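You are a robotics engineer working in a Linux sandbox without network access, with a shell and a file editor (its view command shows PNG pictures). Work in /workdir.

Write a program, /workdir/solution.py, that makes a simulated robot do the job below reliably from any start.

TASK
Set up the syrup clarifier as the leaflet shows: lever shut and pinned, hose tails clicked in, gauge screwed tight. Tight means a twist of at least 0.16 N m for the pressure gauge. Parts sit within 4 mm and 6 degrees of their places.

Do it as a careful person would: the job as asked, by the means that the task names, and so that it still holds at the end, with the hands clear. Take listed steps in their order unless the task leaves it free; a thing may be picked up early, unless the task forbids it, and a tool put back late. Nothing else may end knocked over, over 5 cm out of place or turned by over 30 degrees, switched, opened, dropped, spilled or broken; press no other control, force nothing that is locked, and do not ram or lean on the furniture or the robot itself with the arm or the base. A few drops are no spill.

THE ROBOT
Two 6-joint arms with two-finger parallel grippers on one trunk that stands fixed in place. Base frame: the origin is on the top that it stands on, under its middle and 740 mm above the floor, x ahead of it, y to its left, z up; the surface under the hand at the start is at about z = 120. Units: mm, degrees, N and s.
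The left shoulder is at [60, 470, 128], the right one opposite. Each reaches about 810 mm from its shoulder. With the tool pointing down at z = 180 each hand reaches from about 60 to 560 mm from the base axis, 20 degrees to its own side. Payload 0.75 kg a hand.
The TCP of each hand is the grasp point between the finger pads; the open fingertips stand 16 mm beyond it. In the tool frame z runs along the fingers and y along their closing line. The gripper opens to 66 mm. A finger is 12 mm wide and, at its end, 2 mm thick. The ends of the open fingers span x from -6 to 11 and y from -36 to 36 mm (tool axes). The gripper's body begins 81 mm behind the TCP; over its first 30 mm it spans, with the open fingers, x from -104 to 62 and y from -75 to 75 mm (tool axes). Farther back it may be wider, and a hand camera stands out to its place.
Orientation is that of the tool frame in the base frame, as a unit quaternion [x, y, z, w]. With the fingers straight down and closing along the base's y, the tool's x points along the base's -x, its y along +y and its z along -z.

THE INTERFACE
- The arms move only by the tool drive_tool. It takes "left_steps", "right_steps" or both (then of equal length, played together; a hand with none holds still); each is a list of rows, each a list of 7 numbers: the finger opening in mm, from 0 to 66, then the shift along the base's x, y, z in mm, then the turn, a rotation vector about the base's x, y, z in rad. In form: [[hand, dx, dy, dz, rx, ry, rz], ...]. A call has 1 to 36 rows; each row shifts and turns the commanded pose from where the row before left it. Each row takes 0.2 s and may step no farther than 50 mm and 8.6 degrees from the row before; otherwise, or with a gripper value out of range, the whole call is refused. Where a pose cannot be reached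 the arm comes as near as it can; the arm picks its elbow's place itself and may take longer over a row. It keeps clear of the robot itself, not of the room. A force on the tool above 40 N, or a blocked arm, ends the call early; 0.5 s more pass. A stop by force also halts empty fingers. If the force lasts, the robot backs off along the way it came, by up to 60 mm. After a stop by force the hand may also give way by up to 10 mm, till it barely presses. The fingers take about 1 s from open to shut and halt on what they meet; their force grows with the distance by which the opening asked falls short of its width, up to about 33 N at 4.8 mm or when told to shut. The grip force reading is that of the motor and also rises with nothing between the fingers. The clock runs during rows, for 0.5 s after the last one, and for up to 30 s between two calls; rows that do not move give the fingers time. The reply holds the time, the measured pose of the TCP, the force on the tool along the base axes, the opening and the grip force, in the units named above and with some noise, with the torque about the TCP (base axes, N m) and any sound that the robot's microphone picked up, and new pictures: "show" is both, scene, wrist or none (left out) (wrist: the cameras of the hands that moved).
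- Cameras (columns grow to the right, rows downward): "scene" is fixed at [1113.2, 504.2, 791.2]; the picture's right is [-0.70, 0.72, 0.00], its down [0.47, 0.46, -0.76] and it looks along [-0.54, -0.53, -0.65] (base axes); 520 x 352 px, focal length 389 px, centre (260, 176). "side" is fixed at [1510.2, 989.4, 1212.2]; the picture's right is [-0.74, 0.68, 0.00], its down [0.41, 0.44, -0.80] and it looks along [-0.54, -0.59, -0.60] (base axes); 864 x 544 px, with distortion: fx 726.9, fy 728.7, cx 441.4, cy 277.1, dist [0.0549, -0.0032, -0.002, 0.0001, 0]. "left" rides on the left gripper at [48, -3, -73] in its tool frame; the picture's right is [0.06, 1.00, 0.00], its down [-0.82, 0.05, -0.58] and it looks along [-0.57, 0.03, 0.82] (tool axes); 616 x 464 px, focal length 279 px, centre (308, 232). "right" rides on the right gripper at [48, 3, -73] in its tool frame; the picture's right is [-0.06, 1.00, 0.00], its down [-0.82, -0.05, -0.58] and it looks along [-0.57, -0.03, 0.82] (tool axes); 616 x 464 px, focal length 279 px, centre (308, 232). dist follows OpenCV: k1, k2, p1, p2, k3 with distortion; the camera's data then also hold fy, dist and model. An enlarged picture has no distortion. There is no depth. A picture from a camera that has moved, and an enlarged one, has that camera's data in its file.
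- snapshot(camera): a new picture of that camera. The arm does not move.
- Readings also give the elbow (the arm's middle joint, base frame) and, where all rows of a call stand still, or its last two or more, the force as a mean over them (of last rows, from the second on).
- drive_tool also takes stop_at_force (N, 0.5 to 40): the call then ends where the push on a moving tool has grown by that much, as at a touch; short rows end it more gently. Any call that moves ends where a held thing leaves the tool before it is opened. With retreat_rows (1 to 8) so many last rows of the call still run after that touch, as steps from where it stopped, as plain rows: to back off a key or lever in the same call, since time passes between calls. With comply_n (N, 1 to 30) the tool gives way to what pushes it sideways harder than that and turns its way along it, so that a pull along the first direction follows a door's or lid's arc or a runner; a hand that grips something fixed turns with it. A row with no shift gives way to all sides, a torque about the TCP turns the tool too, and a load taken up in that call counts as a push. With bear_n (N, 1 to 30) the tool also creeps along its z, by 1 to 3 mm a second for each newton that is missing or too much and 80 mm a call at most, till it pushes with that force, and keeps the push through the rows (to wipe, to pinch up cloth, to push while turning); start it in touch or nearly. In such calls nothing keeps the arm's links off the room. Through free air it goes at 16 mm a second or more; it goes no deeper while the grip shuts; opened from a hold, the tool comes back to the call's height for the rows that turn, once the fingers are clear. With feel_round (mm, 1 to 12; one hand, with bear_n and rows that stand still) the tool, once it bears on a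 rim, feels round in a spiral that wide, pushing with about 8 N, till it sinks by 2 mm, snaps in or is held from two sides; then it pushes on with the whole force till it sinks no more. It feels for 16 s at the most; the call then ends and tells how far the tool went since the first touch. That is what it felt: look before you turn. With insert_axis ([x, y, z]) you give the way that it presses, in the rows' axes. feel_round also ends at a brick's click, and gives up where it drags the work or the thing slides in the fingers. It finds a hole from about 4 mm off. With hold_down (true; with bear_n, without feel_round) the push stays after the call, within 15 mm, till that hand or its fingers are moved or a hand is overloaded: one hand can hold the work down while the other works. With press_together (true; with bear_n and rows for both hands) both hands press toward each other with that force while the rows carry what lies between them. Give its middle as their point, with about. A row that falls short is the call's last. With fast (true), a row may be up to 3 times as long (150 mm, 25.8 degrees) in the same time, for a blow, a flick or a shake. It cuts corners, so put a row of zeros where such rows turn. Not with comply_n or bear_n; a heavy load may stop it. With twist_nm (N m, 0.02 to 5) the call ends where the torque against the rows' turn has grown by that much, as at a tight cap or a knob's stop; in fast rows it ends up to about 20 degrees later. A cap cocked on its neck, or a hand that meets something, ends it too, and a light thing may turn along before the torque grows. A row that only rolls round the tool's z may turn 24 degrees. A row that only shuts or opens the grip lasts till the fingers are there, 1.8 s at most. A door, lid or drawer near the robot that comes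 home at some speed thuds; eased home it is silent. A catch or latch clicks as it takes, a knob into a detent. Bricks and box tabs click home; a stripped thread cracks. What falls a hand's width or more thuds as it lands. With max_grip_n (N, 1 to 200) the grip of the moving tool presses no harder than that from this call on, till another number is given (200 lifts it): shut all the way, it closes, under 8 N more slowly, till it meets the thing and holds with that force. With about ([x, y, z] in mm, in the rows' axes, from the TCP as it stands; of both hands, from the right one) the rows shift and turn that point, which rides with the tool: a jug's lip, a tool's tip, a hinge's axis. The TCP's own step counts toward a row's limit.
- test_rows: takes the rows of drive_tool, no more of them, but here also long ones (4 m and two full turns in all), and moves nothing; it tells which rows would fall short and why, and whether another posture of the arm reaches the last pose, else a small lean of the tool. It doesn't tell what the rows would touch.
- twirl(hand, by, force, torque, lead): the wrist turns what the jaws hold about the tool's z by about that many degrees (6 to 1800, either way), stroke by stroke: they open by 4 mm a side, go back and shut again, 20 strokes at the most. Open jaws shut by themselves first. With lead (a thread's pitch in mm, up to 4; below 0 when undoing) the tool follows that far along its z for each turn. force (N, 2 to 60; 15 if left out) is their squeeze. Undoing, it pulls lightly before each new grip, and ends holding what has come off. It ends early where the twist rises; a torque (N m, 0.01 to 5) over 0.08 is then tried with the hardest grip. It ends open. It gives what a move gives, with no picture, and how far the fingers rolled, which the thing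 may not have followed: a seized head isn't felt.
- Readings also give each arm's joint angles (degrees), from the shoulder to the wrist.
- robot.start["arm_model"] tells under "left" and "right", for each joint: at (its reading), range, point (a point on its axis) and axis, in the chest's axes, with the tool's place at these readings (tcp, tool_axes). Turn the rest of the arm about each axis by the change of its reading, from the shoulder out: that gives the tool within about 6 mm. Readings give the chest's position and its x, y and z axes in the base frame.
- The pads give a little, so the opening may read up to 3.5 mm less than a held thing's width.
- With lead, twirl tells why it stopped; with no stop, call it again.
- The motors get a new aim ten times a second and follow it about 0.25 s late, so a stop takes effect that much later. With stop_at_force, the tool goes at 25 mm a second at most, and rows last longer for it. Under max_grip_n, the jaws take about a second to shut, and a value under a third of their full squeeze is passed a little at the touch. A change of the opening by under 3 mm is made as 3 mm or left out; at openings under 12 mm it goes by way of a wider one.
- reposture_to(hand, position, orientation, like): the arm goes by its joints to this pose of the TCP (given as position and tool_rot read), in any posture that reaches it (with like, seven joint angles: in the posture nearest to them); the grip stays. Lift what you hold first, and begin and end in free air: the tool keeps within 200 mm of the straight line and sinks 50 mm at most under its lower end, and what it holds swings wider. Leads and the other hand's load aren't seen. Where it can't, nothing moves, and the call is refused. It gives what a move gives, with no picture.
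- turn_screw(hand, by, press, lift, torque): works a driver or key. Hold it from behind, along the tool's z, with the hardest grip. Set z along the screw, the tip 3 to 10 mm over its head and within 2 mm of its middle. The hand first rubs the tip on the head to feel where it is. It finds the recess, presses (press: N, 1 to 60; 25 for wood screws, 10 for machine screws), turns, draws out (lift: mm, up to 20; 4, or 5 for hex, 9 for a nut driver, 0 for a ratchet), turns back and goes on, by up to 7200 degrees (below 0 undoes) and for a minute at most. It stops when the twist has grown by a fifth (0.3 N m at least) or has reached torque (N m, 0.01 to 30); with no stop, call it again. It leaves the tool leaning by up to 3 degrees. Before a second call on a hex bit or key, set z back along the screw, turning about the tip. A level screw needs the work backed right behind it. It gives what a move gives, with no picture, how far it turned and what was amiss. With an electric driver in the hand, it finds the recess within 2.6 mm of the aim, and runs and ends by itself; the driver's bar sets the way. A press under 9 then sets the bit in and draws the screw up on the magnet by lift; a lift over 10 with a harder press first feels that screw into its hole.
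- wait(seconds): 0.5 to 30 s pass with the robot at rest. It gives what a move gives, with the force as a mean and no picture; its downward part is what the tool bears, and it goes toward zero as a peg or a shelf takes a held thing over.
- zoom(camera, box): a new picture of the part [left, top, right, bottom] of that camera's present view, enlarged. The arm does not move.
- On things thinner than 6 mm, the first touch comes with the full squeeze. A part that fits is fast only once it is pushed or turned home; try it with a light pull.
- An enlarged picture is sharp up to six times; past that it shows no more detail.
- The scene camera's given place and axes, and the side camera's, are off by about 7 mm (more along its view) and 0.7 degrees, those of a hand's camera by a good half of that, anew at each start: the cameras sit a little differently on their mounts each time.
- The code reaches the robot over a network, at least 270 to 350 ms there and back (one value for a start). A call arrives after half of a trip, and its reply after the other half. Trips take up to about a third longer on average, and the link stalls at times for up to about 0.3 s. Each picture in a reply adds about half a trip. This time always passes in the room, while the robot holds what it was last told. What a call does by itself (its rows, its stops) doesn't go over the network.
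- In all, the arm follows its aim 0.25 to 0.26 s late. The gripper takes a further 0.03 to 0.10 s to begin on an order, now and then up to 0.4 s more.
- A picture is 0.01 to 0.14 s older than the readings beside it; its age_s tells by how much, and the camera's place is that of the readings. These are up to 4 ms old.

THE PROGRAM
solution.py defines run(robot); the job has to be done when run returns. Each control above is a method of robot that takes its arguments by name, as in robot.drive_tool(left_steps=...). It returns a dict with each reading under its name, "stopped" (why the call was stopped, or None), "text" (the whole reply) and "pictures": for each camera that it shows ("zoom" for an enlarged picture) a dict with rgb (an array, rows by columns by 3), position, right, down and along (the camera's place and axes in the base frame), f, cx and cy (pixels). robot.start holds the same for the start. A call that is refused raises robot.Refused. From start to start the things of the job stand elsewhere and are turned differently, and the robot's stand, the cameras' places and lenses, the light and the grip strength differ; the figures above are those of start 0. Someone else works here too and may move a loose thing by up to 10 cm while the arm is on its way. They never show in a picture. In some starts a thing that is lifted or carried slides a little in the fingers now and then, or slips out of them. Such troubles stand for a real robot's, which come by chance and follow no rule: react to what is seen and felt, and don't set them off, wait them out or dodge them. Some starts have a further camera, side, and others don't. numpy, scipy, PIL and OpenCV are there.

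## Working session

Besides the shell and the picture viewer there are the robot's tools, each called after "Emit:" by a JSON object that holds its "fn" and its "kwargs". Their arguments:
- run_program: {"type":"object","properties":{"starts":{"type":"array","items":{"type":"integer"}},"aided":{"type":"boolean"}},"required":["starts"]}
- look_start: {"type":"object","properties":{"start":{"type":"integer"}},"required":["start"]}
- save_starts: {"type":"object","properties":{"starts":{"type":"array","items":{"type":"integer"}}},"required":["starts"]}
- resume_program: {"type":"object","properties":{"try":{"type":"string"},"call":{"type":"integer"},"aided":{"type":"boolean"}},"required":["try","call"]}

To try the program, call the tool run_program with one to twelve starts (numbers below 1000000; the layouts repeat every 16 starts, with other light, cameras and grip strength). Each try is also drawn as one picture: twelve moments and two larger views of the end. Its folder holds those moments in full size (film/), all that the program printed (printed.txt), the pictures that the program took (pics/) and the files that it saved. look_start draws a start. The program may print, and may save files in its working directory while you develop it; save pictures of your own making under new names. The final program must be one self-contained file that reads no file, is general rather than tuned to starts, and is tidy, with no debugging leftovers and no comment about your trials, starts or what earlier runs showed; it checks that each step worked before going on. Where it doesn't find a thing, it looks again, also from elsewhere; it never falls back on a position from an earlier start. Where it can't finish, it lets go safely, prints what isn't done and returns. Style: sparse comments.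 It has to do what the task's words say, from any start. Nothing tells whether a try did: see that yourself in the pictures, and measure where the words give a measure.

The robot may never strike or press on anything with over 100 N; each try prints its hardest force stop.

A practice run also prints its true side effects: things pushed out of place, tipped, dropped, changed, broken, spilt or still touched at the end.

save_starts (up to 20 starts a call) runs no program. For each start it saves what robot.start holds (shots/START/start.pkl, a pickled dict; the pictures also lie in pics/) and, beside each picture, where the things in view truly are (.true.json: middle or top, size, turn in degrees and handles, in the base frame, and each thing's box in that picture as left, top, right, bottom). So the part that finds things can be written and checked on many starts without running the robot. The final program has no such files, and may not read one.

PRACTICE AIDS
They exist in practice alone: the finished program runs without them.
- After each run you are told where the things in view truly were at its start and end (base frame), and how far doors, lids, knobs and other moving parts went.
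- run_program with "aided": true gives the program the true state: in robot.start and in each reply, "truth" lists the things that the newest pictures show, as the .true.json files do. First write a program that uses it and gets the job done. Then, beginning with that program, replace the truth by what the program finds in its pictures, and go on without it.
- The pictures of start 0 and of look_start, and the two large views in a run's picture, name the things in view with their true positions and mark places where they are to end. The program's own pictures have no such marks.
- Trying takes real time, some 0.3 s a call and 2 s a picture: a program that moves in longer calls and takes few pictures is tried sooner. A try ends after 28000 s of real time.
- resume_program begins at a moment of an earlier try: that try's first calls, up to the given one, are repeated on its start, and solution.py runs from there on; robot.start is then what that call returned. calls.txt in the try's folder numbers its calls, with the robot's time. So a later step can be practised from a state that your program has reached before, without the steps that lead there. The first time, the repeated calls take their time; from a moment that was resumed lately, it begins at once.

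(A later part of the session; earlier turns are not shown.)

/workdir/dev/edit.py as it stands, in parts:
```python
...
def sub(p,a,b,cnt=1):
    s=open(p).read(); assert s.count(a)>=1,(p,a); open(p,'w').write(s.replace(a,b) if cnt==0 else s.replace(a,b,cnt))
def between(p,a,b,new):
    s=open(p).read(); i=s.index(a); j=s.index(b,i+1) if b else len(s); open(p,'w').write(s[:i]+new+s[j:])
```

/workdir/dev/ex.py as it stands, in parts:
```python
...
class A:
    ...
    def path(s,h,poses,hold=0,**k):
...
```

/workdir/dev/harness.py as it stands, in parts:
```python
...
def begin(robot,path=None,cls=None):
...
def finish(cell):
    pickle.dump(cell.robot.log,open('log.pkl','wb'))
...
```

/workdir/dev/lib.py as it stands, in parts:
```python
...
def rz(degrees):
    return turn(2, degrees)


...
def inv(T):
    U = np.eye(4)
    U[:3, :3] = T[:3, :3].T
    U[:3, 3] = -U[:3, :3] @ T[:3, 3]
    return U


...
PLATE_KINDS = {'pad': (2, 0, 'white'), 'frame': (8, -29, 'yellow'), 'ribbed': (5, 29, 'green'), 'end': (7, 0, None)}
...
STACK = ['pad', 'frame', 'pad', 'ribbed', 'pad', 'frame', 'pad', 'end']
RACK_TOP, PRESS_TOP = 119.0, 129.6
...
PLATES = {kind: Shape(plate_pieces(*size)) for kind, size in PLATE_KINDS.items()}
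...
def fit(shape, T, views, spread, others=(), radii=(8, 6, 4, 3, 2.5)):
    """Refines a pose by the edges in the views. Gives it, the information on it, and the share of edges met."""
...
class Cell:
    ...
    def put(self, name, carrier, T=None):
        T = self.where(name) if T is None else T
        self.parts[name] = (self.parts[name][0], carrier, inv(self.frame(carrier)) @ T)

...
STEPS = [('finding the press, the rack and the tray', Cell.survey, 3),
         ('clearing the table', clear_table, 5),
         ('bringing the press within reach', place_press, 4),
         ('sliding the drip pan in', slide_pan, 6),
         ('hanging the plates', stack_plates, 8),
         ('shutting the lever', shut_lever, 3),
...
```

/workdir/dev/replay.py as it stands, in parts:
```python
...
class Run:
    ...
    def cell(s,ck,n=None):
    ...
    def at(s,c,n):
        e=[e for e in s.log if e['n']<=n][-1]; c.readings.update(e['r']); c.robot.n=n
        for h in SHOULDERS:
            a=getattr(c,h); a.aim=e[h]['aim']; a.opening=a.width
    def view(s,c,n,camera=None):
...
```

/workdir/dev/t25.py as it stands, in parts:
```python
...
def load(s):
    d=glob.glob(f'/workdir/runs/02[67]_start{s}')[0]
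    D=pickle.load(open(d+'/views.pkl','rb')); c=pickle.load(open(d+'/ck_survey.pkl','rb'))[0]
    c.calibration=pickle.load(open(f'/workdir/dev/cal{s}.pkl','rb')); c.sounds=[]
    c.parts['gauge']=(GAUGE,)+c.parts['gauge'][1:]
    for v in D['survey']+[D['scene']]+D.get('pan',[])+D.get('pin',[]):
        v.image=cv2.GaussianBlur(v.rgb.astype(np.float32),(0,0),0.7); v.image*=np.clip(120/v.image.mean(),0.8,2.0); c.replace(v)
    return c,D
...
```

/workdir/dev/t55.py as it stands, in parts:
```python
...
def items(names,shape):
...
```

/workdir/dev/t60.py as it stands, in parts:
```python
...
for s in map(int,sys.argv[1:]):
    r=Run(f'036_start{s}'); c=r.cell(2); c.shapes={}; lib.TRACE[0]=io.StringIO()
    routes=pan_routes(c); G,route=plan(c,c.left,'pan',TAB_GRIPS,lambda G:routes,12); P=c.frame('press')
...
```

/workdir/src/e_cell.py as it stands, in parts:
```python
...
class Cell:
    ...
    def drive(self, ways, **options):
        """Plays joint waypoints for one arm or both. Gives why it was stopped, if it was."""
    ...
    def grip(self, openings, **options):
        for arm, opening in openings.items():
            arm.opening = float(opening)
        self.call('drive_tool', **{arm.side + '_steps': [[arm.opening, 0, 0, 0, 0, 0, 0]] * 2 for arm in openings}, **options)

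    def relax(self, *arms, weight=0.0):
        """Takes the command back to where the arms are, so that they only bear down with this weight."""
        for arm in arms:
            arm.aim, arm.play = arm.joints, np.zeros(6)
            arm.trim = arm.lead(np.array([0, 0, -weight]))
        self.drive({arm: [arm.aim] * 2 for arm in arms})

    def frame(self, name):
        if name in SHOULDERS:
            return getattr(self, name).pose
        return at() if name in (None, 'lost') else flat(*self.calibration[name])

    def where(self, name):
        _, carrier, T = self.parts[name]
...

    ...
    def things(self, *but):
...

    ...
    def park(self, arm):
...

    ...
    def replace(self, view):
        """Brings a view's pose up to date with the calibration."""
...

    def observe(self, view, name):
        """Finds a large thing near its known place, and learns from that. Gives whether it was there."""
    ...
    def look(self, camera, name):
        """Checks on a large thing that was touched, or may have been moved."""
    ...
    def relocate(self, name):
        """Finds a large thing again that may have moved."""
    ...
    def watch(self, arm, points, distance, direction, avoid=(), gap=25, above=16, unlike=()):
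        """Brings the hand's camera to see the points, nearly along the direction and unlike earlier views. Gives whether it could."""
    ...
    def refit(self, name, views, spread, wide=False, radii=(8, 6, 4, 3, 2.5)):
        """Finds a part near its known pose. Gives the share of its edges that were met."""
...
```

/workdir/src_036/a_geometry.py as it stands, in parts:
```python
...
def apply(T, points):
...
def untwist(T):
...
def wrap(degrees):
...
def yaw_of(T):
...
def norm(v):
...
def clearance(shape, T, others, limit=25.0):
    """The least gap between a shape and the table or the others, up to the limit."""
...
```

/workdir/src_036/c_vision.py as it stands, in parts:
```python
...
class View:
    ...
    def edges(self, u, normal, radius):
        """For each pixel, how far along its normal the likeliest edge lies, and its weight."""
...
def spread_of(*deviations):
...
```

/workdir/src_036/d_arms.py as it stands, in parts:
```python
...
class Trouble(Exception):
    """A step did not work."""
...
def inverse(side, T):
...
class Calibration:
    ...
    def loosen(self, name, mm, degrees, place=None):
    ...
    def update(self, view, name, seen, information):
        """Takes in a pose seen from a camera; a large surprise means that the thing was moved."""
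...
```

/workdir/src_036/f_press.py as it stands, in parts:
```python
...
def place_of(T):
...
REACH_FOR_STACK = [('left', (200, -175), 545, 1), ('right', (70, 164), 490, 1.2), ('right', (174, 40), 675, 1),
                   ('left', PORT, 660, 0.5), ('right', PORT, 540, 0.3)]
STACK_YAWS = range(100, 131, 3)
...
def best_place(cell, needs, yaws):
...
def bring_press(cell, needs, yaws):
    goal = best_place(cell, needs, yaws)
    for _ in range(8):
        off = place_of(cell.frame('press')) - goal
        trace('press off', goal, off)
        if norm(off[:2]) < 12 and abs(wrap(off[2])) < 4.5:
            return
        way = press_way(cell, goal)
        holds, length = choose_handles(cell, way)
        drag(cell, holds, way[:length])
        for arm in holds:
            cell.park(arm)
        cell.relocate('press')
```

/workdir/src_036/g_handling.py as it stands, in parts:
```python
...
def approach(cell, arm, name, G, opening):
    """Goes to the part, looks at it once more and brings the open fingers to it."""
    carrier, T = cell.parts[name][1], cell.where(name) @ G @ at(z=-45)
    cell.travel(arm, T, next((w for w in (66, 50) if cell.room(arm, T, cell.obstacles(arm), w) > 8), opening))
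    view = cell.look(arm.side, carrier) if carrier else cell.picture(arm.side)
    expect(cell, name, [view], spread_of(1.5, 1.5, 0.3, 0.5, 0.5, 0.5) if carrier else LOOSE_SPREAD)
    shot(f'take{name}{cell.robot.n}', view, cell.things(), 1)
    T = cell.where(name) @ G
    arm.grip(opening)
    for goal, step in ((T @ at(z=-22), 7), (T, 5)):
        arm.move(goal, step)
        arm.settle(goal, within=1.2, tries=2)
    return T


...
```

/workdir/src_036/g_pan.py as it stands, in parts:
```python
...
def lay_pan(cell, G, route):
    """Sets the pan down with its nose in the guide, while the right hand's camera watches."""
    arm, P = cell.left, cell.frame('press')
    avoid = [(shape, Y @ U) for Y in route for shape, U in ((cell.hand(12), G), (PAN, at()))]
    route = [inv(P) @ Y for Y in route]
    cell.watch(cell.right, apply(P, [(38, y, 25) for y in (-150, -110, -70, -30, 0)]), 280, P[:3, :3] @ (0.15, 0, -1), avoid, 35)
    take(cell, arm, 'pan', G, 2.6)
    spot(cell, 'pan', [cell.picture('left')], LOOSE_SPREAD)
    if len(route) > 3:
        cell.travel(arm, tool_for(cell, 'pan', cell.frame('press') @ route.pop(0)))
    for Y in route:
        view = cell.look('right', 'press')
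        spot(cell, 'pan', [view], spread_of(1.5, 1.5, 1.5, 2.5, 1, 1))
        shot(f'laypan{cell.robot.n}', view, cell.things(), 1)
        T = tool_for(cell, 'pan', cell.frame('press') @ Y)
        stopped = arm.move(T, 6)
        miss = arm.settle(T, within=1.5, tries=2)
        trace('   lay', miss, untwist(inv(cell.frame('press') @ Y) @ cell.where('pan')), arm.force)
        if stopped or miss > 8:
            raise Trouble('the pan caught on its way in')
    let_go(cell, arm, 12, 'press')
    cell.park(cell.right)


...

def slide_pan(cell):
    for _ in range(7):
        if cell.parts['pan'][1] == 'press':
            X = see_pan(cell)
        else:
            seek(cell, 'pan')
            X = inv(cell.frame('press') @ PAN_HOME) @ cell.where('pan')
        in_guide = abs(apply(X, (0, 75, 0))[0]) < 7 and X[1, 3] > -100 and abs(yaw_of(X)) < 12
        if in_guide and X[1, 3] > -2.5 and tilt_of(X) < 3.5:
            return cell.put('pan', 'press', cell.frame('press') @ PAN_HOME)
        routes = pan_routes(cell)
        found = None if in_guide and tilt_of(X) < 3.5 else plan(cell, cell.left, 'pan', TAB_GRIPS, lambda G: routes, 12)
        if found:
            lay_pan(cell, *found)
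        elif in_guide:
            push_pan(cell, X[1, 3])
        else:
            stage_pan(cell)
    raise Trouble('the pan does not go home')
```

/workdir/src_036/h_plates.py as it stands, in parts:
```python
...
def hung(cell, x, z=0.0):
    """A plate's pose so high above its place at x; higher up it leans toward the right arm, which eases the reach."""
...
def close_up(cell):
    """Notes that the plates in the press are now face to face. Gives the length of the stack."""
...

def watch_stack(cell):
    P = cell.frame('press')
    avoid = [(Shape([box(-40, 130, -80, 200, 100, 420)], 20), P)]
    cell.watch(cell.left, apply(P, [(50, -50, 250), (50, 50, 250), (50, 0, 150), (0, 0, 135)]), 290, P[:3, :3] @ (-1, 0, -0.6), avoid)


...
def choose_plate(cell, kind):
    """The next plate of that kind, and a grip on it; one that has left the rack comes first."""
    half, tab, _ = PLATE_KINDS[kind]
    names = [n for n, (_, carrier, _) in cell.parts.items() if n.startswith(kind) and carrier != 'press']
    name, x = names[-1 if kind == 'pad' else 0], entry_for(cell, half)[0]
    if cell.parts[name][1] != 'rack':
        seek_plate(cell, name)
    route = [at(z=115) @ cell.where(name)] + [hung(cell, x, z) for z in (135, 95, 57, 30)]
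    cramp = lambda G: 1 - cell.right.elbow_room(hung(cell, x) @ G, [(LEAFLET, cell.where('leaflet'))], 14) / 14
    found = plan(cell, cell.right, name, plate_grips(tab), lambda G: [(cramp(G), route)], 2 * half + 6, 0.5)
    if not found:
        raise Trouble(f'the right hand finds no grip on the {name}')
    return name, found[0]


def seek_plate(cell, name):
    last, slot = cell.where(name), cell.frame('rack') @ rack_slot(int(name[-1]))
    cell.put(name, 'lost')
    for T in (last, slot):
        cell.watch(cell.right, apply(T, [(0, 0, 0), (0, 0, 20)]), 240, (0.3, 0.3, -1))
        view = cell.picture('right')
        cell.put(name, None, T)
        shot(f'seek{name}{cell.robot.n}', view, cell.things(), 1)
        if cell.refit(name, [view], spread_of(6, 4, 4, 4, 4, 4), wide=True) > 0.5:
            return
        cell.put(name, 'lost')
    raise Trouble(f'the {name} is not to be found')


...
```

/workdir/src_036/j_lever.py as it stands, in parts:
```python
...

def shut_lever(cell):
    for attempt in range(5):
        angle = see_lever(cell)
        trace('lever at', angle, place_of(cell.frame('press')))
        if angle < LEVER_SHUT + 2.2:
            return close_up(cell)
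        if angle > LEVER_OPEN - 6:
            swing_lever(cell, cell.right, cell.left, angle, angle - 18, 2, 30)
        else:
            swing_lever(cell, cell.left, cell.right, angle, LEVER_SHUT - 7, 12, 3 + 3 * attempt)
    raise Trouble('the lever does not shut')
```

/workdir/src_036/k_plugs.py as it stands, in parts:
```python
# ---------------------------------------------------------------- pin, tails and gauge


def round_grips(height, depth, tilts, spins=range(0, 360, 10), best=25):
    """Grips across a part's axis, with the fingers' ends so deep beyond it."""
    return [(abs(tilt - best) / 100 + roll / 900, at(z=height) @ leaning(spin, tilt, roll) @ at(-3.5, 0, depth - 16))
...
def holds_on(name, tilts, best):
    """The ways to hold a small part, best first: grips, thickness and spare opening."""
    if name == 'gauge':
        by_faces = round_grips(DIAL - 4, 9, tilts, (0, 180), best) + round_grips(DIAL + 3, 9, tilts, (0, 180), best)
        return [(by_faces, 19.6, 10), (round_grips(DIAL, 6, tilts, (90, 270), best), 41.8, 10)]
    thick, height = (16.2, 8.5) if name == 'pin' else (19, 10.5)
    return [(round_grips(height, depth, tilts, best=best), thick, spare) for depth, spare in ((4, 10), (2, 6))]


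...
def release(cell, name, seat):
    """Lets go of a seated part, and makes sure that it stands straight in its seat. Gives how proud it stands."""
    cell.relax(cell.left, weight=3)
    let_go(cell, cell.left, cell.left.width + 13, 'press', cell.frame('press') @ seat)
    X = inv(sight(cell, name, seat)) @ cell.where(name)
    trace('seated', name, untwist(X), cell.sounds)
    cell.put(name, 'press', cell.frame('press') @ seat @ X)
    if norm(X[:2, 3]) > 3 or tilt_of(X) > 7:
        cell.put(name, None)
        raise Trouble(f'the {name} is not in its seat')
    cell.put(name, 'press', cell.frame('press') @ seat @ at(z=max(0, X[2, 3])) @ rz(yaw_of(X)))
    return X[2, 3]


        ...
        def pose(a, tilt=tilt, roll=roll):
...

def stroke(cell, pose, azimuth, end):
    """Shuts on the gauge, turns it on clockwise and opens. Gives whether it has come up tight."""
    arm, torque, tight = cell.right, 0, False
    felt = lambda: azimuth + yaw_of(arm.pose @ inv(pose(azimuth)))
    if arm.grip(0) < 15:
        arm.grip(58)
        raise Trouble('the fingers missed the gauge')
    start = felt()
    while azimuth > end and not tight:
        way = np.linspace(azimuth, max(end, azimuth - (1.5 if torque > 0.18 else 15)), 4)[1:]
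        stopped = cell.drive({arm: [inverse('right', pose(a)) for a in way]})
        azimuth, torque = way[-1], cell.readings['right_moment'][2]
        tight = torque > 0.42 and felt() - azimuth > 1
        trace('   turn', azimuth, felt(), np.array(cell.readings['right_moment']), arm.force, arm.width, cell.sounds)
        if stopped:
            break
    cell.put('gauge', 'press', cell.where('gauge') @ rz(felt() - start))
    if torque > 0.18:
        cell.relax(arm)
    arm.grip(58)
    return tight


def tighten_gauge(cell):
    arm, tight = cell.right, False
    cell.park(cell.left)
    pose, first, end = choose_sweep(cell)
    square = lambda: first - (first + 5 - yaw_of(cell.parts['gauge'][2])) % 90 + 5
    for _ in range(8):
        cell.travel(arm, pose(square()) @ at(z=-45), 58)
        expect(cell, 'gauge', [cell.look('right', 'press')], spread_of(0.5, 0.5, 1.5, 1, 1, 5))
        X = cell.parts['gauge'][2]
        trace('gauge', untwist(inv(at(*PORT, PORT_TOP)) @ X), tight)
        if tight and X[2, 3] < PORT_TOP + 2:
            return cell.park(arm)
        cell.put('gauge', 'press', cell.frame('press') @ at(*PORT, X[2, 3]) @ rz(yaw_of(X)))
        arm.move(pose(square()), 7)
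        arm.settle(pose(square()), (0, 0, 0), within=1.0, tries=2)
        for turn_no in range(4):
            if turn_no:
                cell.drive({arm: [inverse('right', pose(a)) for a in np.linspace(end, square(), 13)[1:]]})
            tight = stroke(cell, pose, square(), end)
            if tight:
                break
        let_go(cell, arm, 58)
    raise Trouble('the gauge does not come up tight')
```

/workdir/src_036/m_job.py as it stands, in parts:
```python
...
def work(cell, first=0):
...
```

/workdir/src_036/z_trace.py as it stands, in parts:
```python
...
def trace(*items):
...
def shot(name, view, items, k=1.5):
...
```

```bash
cd /workdir/dev; python3 - <<'E'
from edit import *
sub('src/g_pan.py',"(-150, -110, -70, -30, 0)]), 280,","(-150, -110, -70, -30, 0)]), 320,")
sub('src/h_plates.py','''    """The next plate of that kind, and a grip on it; one that has left the rack comes first."""''','''    """The next plate of that kind, and a grip on it."""''')
sub('src/h_plates.py',"""    if cell.parts[name][1] != 'rack':
        seek_plate(cell, name)
""","")
between('src/h_plates.py',"def seek_plate","    watch_stack(cell)\n    for kind",'''def hanging_pose(cell, name, view, carrier, x):
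    """The plate's likeliest pose on the rails of the rack or the press near x, and its share of edges."""
    shape, others, top = cell.parts[name][0], cell.things(name), RACK_TOP if carrier == 'rack' else PRESS_TOP
    starts = [cell.frame(carrier) @ at(x + shift, 0, top) for shift in range(-40, 41, 4)]
    fits = [fit(shape, T, [view], spread_of(3, 2, 0.4, 0.4, 2, 2), others) for T in starts if clearance(shape, T, others, 0) > -3]
    return max(((T, share) for T, _, share in fits), key=lambda f: f[1], default=(None, 0.0))


def seek_plate(cell, name):
    """Finds a plate that got away: hanging on the nearest rails, else about where it was last."""
    last = cell.where(name)
    cell.put(name, 'lost')
    carrier = min(('rack', 'press'), key=lambda c: norm(apply(inv(cell.frame(c)) @ last, (0, 0, 0))[:2] - (20, 0)))
    views = []
    for direction in ((0.3, 0.3, -1), (0.5, -0.3, -1)):
        cell.watch(cell.right, apply(last, [(0, 0, -30), (0, 0, 0)]), 240, direction, unlike=views)
        views.append(cell.look('right', carrier))
        T, share = hanging_pose(cell, name, views[-1], carrier, (inv(cell.frame(carrier)) @ last)[0, 3])
        trace('hanging', name, carrier, share, untwist(inv(cell.frame(carrier)) @ T) if share else '')
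        if share > 0.65:
            shot(f'seek{name}{cell.robot.n}', views[-1], cell.things() + [(cell.parts[name][0], T)], 1)
            return cell.put(name, carrier, T)
    cell.put(name, None, last)
    if cell.refit(name, [cell.replace(view) for view in views], spread_of(6, 6, 8, 4, 4, 4), wide=True) < 0.5:
        cell.put(name, 'lost', last)
        raise Trouble(f'the {name} is not to be found')


def stack_plates(cell):
    arm = cell.right
    keep_in_reach(cell)
    for name, (shape, carrier, _) in list(cell.parts.items()):
        if shape in PLATES.values() and carrier not in ('rack', 'press'):
            seek_plate(cell, name)
''')
sub('src/f_press.py',"""        cell.relocate('press')

""","""        cell.relocate('press')


def keep_in_reach(cell):
    \"\"\"Brings the press back if it has been pushed well away.\"\"\"
    off = place_of(cell.frame('press')) - best_place(cell, REACH_FOR_STACK, STACK_YAWS)
    trace('in reach', off)
    if norm(off[:2]) > 35 or abs(wrap(off[2])) > 14:
        bring_press(cell, REACH_FOR_STACK, STACK_YAWS)

""")
sub('src/g_pan.py',"def slide_pan(cell):\n","def slide_pan(cell):\n    keep_in_reach(cell)\n")
sub('src/j_lever.py',"def shut_lever(cell):\n    for attempt in range(5):","def shut_lever(cell):\n    keep_in_reach(cell)\n    for tried in range(5):")
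sub('src/j_lever.py',"3 + 3 * attempt","3 + 3 * tried")
sub('src/g_handling.py',"""    T = cell.where(name) @ G
    arm.grip(opening)
""","""    T, planned = cell.where(name) @ G, T @ at(z=45)
    if norm(T[:3, 3] - planned[:3, 3]) > 15:
        raise Trouble(f'the {name} has been moved')
    arm.grip(opening)
""")
# tails by the stem
sub('src/k_plugs.py',"""    return [(round_grips(height, depth, tilts, best=best), thick, spare) for depth, spare in ((4, 10), (2, 6))]
""","""    by_head = [(round_grips(height, depth, tilts, best=best), thick, spare) for depth, spare in ((4, 10), (2, 6))]
    # On a tail's stem the fingertips bear on its collar, so that they cannot slide as they press it home.
    return by_head if name == 'pin' else [(round_grips(23.3, 5, tilts, best=best), 11, 14)] + by_head
""")
sub('src/k_plugs.py',"cell.relax(cell.left, weight=3)","cell.relax(cell.left, weight=6)")
between('src/k_plugs.py',"def stroke(","def tighten_gauge",'''def stroke(cell, pose, azimuth, end, twists):
    """Shuts on the gauge, turns it on clockwise, in small steps once it seats, and opens. Gives whether it has come up tight."""
    arm, tight = cell.right, False
    felt = lambda: azimuth + yaw_of(arm.pose @ inv(pose(azimuth)))
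    if arm.grip(0) < 15:
        arm.grip(58)
        raise Trouble('the fingers missed the gauge')
    start = felt()
    while azimuth > end and not tight:
        way = np.linspace(azimuth, max(end, azimuth - (1.5 if max(twists[-4:]) > SEATING else 12)), 4)[1:]
        stopped = cell.drive({arm: [inverse('right', pose(a)) for a in way]})
        azimuth = way[-1]
        twists.append(cell.readings['right_moment'][2])
        tight = twists[-1] > TIGHT and felt() - azimuth > 1
        trace('   turn', azimuth, felt(), np.array(cell.readings['right_moment']), arm.force, arm.width, cell.sounds)
        if stopped:
            break
    cell.put('gauge', 'press', cell.where('gauge') @ rz(felt() - start))
    if twists[-1] > SEATING:
        cell.relax(arm)
    arm.grip(58)
    return tight


''')
sub('src/k_plugs.py',"    arm, tight = cell.right, False\n    cell.park(cell.left)","    arm, tight, twists = cell.right, False, [0.0]\n    cell.park(cell.left)")
sub('src/k_plugs.py',"stroke(cell, pose, square(), end)","stroke(cell, pose, square(), end, twists)")
sub('src/k_plugs.py',"# ---------------------------------------------------------------- pin, tails and gauge\n","""# ---------------------------------------------------------------- pin, tails and gauge

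# Twists on the gauge as the wrist reads them (N m), its own friction included.
SEATING, TIGHT = 0.18, 0.42
""")
E
cd ..; python3 dev/build.py; cd dev; cat > t61.py <<'E'
from replay import *
for s,name,ns in ((63,'frame 5',(382,402)),(63,'end 7',(493,495)),(69,'ribbed 6',(284,305)),(69,'end 7',(471,)),(75,'frame 5',(373,375))):
    r=Run(f'036_start{s}'); c=r.cell(3); c.shapes={}
    for kind in STACK:
        nm=[n for n,(_,k,_) in c.parts.items() if n.startswith(kind) and k=='rack'][-1 if kind=='pad' else 0]
        if nm==name: break
        c.put(nm,'press',hung(c,close_up(c)+PLATE_KINDS[kind][0]))
    x=c.parts[name][2][0,3]; c.put(name,'lost')
    for n in ns:
        v=r.view(c,n); c.calibration.loosen('rack',2,1); c.observe(v,'rack'); t=time.time(); T,share=hanging_pose(c,name,v,'rack',x)
        print(s,name,n,round(share,2),untwist(inv(c.frame('rack')@at(x,0,RACK_TOP))@T),round(time.time()-t,1))
for s in (60,61,62,63,64,65,66,67,68,69,73,75):
    r=Run(f'036_start{s}')
    print(s,[(place_of(c.frame('press'))-best_place(c,REACH_FOR_STACK,STACK_YAWS)).round() for c in (r.cell(k) for k in (2,3,4,5))])
E
python3 t61.py | grep -v ^observe; (timeout 500 python3 t42.py 0 3 9 12 13 14)
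```

```text
63 frame 5 382 0.76 [ 0.28 -1.02 -0.01 -0.08 -0.14 -0.54] 0.7
63 frame 5 402 0.82 [-1.03 -2.18  0.05 -0.07  0.02  0.13] 0.8
63 end 7 493 0.89 [ 2.4   1.25 -0.08  0.08  0.16  0.44] 0.6
63 end 7 495 0.83 [ 2.6   0.78 -0.02  0.05  0.02  0.45] 0.6
69 ribbed 6 284 0.87 [-2.38  0.58 -0.02  0.04 -0.06 -0.48] 0.7
69 ribbed 6 305 0.9 [-1.36 -2.01  0.   -0.03 -0.6  -0.79] 0.7
69 end 7 471 0.89 [ 1.19  0.75 -0.06  0.06 -0.02  0.1 ] 0.6
75 frame 5 373 0.81 [-0.3  -1.06  0.07 -0.05 -0.12 -0.26] 0.7
75 frame 5 375 0.87 [-0.36 -1.24  0.08 -0.11 -1.1  -0.16] 0.7
60 [array([-3.,  3., -2.]), array([-1.,  3., -2.]), array([-1.,  3., -2.]), array([-3.,  1., -4.])]
61 [array([-2.,  1., -1.]), array([-3.,  1., -1.]), array([-2.,  4., -1.]), array([-2.,  3., -1.])]
62 [array([-2., -4., -0.]), array([-0., -3., -0.]), array([ 1., -5., -0.]), array([ 1., -6., -1.])]
63 [array([-1.,  2., -1.]), array([ 0.,  2., -1.]), array([ 1., -1., -1.]), array([-2., -0., -2.])]
64 [array([ 2., -1., -3.]), array([ 4.,  1., -3.]), array([ 4.,  1., -3.]), array([ 4., -1., -3.])]
65 [array([10.,  1.,  1.]), array([12.,  2.,  1.]), array([12.,  2.,  1.]), array([ 7.,  3., -1.])]
66 [array([-4.,  2., -0.]), array([1., 2., 0.]), array([-1.,  1.,  0.]), array([-1.,  0.,  0.])]
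67 [array([ 3.,  3., -3.]), array([ 3.,  4., -3.]), array([ 5.,  2., -3.]), array([ 7.,  2., -4.])]
68 [array([  3., -10.,  -3.]), array([ 6., -8., -3.]), array([ 5., -9., -3.]), array([  6., -10.,  -4.])]
69 [array([ 1.,  1., -1.]), array([ 2.,  2., -1.]), array([ 2.,  2., -1.]), array([ 2.,  1., -2.])]
73 [array([-4.,  5., -3.]), array([-2.,  5., -2.]), array([-3.,  4., -2.]), array([-5.,  4., -4.])]
75 [array([-1., -3.,  1.]), array([ 0., -3.,  1.]), array([ 1., -4.,  1.]), array([-0., -5.,  0.])]
0 | [475.  -1. 112.] | 55/30 | 35/25 | pin 0.6 60 | red 0.66 50 | blue 0.34 50 | gauge 1.07 60 | sweep 40 0.0
3 | [496. -43. 121.] | 45/40 | 35/25 | pin 0.6 60 | red 1.02 60 | blue 0.93 60 | MOVE [436. -37.  73.] | 17/17 [array([138.,  42., 110.]), array([-74.,   0., 120.])] | gauge 0.7 60 | sweep 10 0.0
9 | [487.   8. 115.] | 55/30 | 35/30 | pin 0.6 50 | red 0.68 50 | blue 0.31 50 | gauge 0.9 60 | sweep 45 0.0
12 | [496.   2. 115.] | 55/25 | 35/30 | pin 0.6 60 | red 0.73 60 | blue 0.35 50 | gauge 1.11 60 | sweep 45 0.0
13 | [496.  56. 130.] | 55/15 | 15/45 | pin 0.61 50 | red 0.36 50 | blue 0.38 50 | gauge 0.74 60 | sweep 55 0.8
14 | [409.   5. 109.] | 45/25 | 15/20 | pin 0.6 50 | red 0.38 50 | blue 0.15 40 | gauge 0.51 50 | sweep 25 0.0
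```

```bash
cd /workdir; cat >> dev/harness.py <<'E'
def resume(robot,tests):
    """tests: (run, checkpoint, names to drop once, last step)"""
    for run,ck,drops,last in tests:
        p=f'/workdir/runs/{run}/ck_{ck}.pkl'; r=pickle.load(open(p,'rb'))[0].readings
        if abs(r['t']-robot.start['t'])<3 and norm(np.array(r['left_position'])-robot.start['left_position'])<3: break
    else: raise SystemExit('no checkpoint')
    c=begin(robot,p); c.readings.update(robot.start); drop(drops); del lib.STEPS[last+1:]
    try: work(c,ck+1)
    finally: finish(c)
def drop(drops):
    drops=list(drops); old=lib.take
    def take(cell,arm,name,*a,**k):
        old(cell,arm,name,*a,**k)
        if name in drops:
            drops.remove(name); trace('PRACTICE DROP',name); arm.grip(min(66,arm.width+9)); arm.grip(0)
    lib.take=take
E
for s in 60 61 62 64 65 66 67 68 73; do echo $s $(grep ^DONE runs/036_start$s/trace.txt | awk '{print $2"@"$(NF-1)}'); done
cat > solution.py <<'E'
import sys; sys.path.insert(0,'/workdir/dev')
from harness import *
def run(robot):
    resume(robot,[('036_start64',6,[],10),('036_start66',6,['red','gauge'],10)])
E
```

```text
60 0@45 1@82 2@101 3@153 4@433 5@503 6@550 7@641 8@680 9@713 10@867
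61 0@46 1@88 2@107 3@149 4@472 5@532 6@621 7@660 8@697 9@731 10@891
62 0@49 1@86 2@127 3@169 4@456 5@526 6@572 7@605 8@643 9@678 10@833
64 0@45 1@84 2@102 3@173 4@463 5@527 6@592 7@678 8@721 9@758 10@908
65 0@48 1@88 2@125 3@169 4@459 5@531 6@599 7@636 8@675 9@707 10@857
66 0@50 1@90 2@145 3@192 4@487 5@563 6@636 7@680 8@728 9@765 10@915
67 0@46 1@83 2@156 3@208 4@493 5@563 6@607 7@646 8@682 9@731 10@889
68 0@47 1@85 2@103 3@157 4@445 5@505 6@546 7@582 8@621 9@654 10@805
73 0@47 1@86 2@140 3@181 4@474 5@544 6@590 7@624 8@661 9@691 10@840
```

```bash
cd /workdir; cat solution.py; ls src dev; wc -l src/*.py; cat dev/harness.py
```

```text
import sys; sys.path.insert(0,'/workdir/dev')
from harness import *
def run(robot):
    resume(robot,[('036_start64',6,[],10),('036_start66',6,['red','gauge'],10)])
dev:
__pycache__
ba.py
ba2.py
build.py
cal.pkl
cal0.pkl
cal1.pkl
cal10.pkl
cal11.pkl
cal12.pkl
cal13.pkl
cal14.pkl
cal15.pkl
cal2.pkl
cal3.pkl
cal4.pkl
cal5.pkl
cal6.pkl
cal7.pkl
cal8.pkl
cal9.pkl
dims.py
edit.py
ends.py
ex.py
final.py
geo.py
harness.py
kin.py
layouts.pkl
layouts.py
lg.py
lib.py
meas.pkl
models0.py
mont.py
pan0.pkl
pan1.pkl
pan10.pkl
pan11.pkl
pan12.pkl
pan13.pkl
pan14.pkl
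pan15.pkl
pan2.pkl
pan3.pkl
pan4.pkl
pan5.pkl
pan6.pkl
pan7.pkl
pan8.pkl
pan9.pkl
par.sh
pic.py
pin0.pkl
pin1.pkl
pin10.pkl
pin11.pkl
pin12.pkl
pin13.pkl
pin14.pkl
pin15.pkl
pin2.pkl
pin3.pkl
pin4.pkl
pin5.pkl
pin6.pkl
pin7.pkl
pin8.pkl
pin9.pkl
plot.py
press_fit.pkl
replay.py
show.py
t1.py
t10.py
t11.py
t12.py
t13.py
t14.py
t15.py
t16.py
t17.py
t18.py
t19.py
t2.py
t20.py
t21.py
t22.py
t23.py
t24.py
t25.py
t26.py
t27.py
t28.py
t29.py
t3.py
t30.py
t31.py
t32.py
t33.py
t34.py
t35.py
t36.py
t37.py
t38.py
t39.py
t4.py
t40.py
t41.py
t42.py
t43.py
t44.py
t45.py
t46.py
t47.py
t48.py
t49.py
t5.py
t50.py
t51.py
t52.py
t53.py
t54.py
t55.py
t56.py
t57.py
t58.py
t59.py
t6.py
t60.py
t61.py
t7.py
t8.py
t9.py
truth.py

src:
a_geometry.py
b_things.py
c_vision.py
d_arms.py
e_cell.py
f_loose.py
f_press.py
g_handling.py
g_pan.py
h_plates.py
j_lever.py
k_plugs.py
m_job.py
z_trace.py
   212 src/a_geometry.py
    89 src/b_things.py
   238 src/c_vision.py
   203 src/d_arms.py
   304 src/e_cell.py
   142 src/f_loose.py
   157 src/f_press.py
   127 src/g_handling.py
   129 src/g_pan.py
   149 src/h_plates.py
    95 src/j_lever.py
   309 src/k_plugs.py
   112 src/m_job.py
    18 src/z_trace.py
  2284 total
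import pickle, copy, traceback, time, os
import lib
from lib import *
class Spy:
    """Counts calls, logs them, and remembers the last truth."""
    def __init__(s,robot,n=0):
        s._r=robot; s.start=robot.start; s.Refused=robot.Refused; s.n=n; s.log=[]; s.cell=None; s.truth={}; s.verbose=False; s.pics=[]
    def __getattr__(s,name):
        f=getattr(s._r,name)
        def g(**k):
            r=f(**k); s.n+=1
            for t in r.get('truth',[]) or []: s.truth[t['name']]=t
            c=s.cell
            if r.get('stopped') or s.verbose: trace('   call',s.n,name,{a:b for a,b in k.items() if 'steps' not in a},r['text'][:600].replace('\n',' | ') if s.verbose else r['stopped'])
            for l in r['text'].split('\n'):
                if (':' not in l and name not in('zoom','snapshot')) or 'sound' in l or 'heard' in l or 'slip' in l or 'slid' in l: trace('   call',s.n,'SAYS',l)
            if c and 't' in r:
                s.log.append(dict(n=s.n,name=name,k={a:b for a,b in k.items() if 'steps' not in a},sides=[h for h in SHOULDERS if h+'_steps' in k],r={a:b for a,b in r.items() if a not in('pictures','truth')},
                   **{h:dict(cmd=getattr(c,h).command.copy(),play=getattr(c,h).play.copy(),aim=getattr(c,h).aim.copy(),trim=getattr(c,h).trim.copy()) for h in SHOULDERS}))
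            return r
        return g
def save(cell,name):
    r=cell.robot; sh=cell.shapes; cell.robot=None; cell.shapes={}
    pickle.dump((cell,r.n,r.start),open(f'ck_{name}.pkl','wb')); cell.robot=r; cell.shapes=sh
    trace('CHECKPOINT',name,'call',r.n,'t',cell.readings['t'])
def begin(robot,path=None,cls=None):
    cls=cls or getattr(lib,'Job',Cell)
    if path:
        cell,n,start=pickle.load(open(path,'rb')); spy=Spy(robot,n); spy.start=start; cell.robot=spy; cell.__class__=cls; cell.sounds=[]
        for a in (cell.left,cell.right): a.adrift=getattr(a,'adrift',False); a.held=getattr(a,'held',0)
        for k,(sh,c,T) in cell.parts.items():
            new={'press':PRESS,'rack':RACK,'tray':TRAY,'lever':LEVER,'gauge':GAUGE,'leaflet':LEAFLET,'pin':PIN,'pan':getattr(lib,'PAN',None),**TAILS}.get(k) or PLATES[k.split()[0]]
            cell.parts[k]=(new,c,T)
    else:
        spy=Spy(robot); cell=cls(spy)
    spy.cell=cell; lib.CHECKPOINT[0]=save
    old=cell.picture
    return cell
def finish(cell):
    pickle.dump(cell.robot.log,open('log.pkl','wb'))
def overlay(view,items,k=2,col=(255,0,255)):
    im=cv2.resize(view.rgb,None,fx=k,fy=k,interpolation=cv2.INTER_CUBIC)
    for j,(m,T) in enumerate(items):
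        i,u,n=view.outline(m,T,items[:j]+items[j+1:])
        for a,b in zip(u,n):
            a=(a+.5)*k-.5; t=np.array([b[1],-b[0]])*1.2
            cv2.line(im,tuple(((a-t)*16).astype(int)),tuple(((a+t)*16).astype(int)),col,1,cv2.LINE_AA,4)
    return im
def shot(name,view,items,k=1.5):
    cv2.imwrite(name+'.png',overlay(view,items,k)[...,::-1])
def resume(robot,tests):
    """tests: (run, checkpoint, names to drop once, last step)"""
    for run,ck,drops,last in tests:
        p=f'/workdir/runs/{run}/ck_{ck}.pkl'; r=pickle.load(open(p,'rb'))[0].readings
        if abs(r['t']-robot.start['t'])<3 and norm(np.array(r['left_position'])-robot.start['left_position'])<3: break
    else: raise SystemExit('no checkpoint')
    c=begin(robot,p); c.readings.update(robot.start); drop(drops); del lib.STEPS[last+1:]
    try: work(c,ck+1)
    finally: finish(c)
def drop(drops):
    drops=list(drops); old=lib.take
    def take(cell,arm,name,*a,**k):
        old(cell,arm,name,*a,**k)
        if name in drops:
            drops.remove(name); trace('PRACTICE DROP',name); arm.grip(min(66,arm.width+9)); arm.grip(0)
    lib.take=take
```

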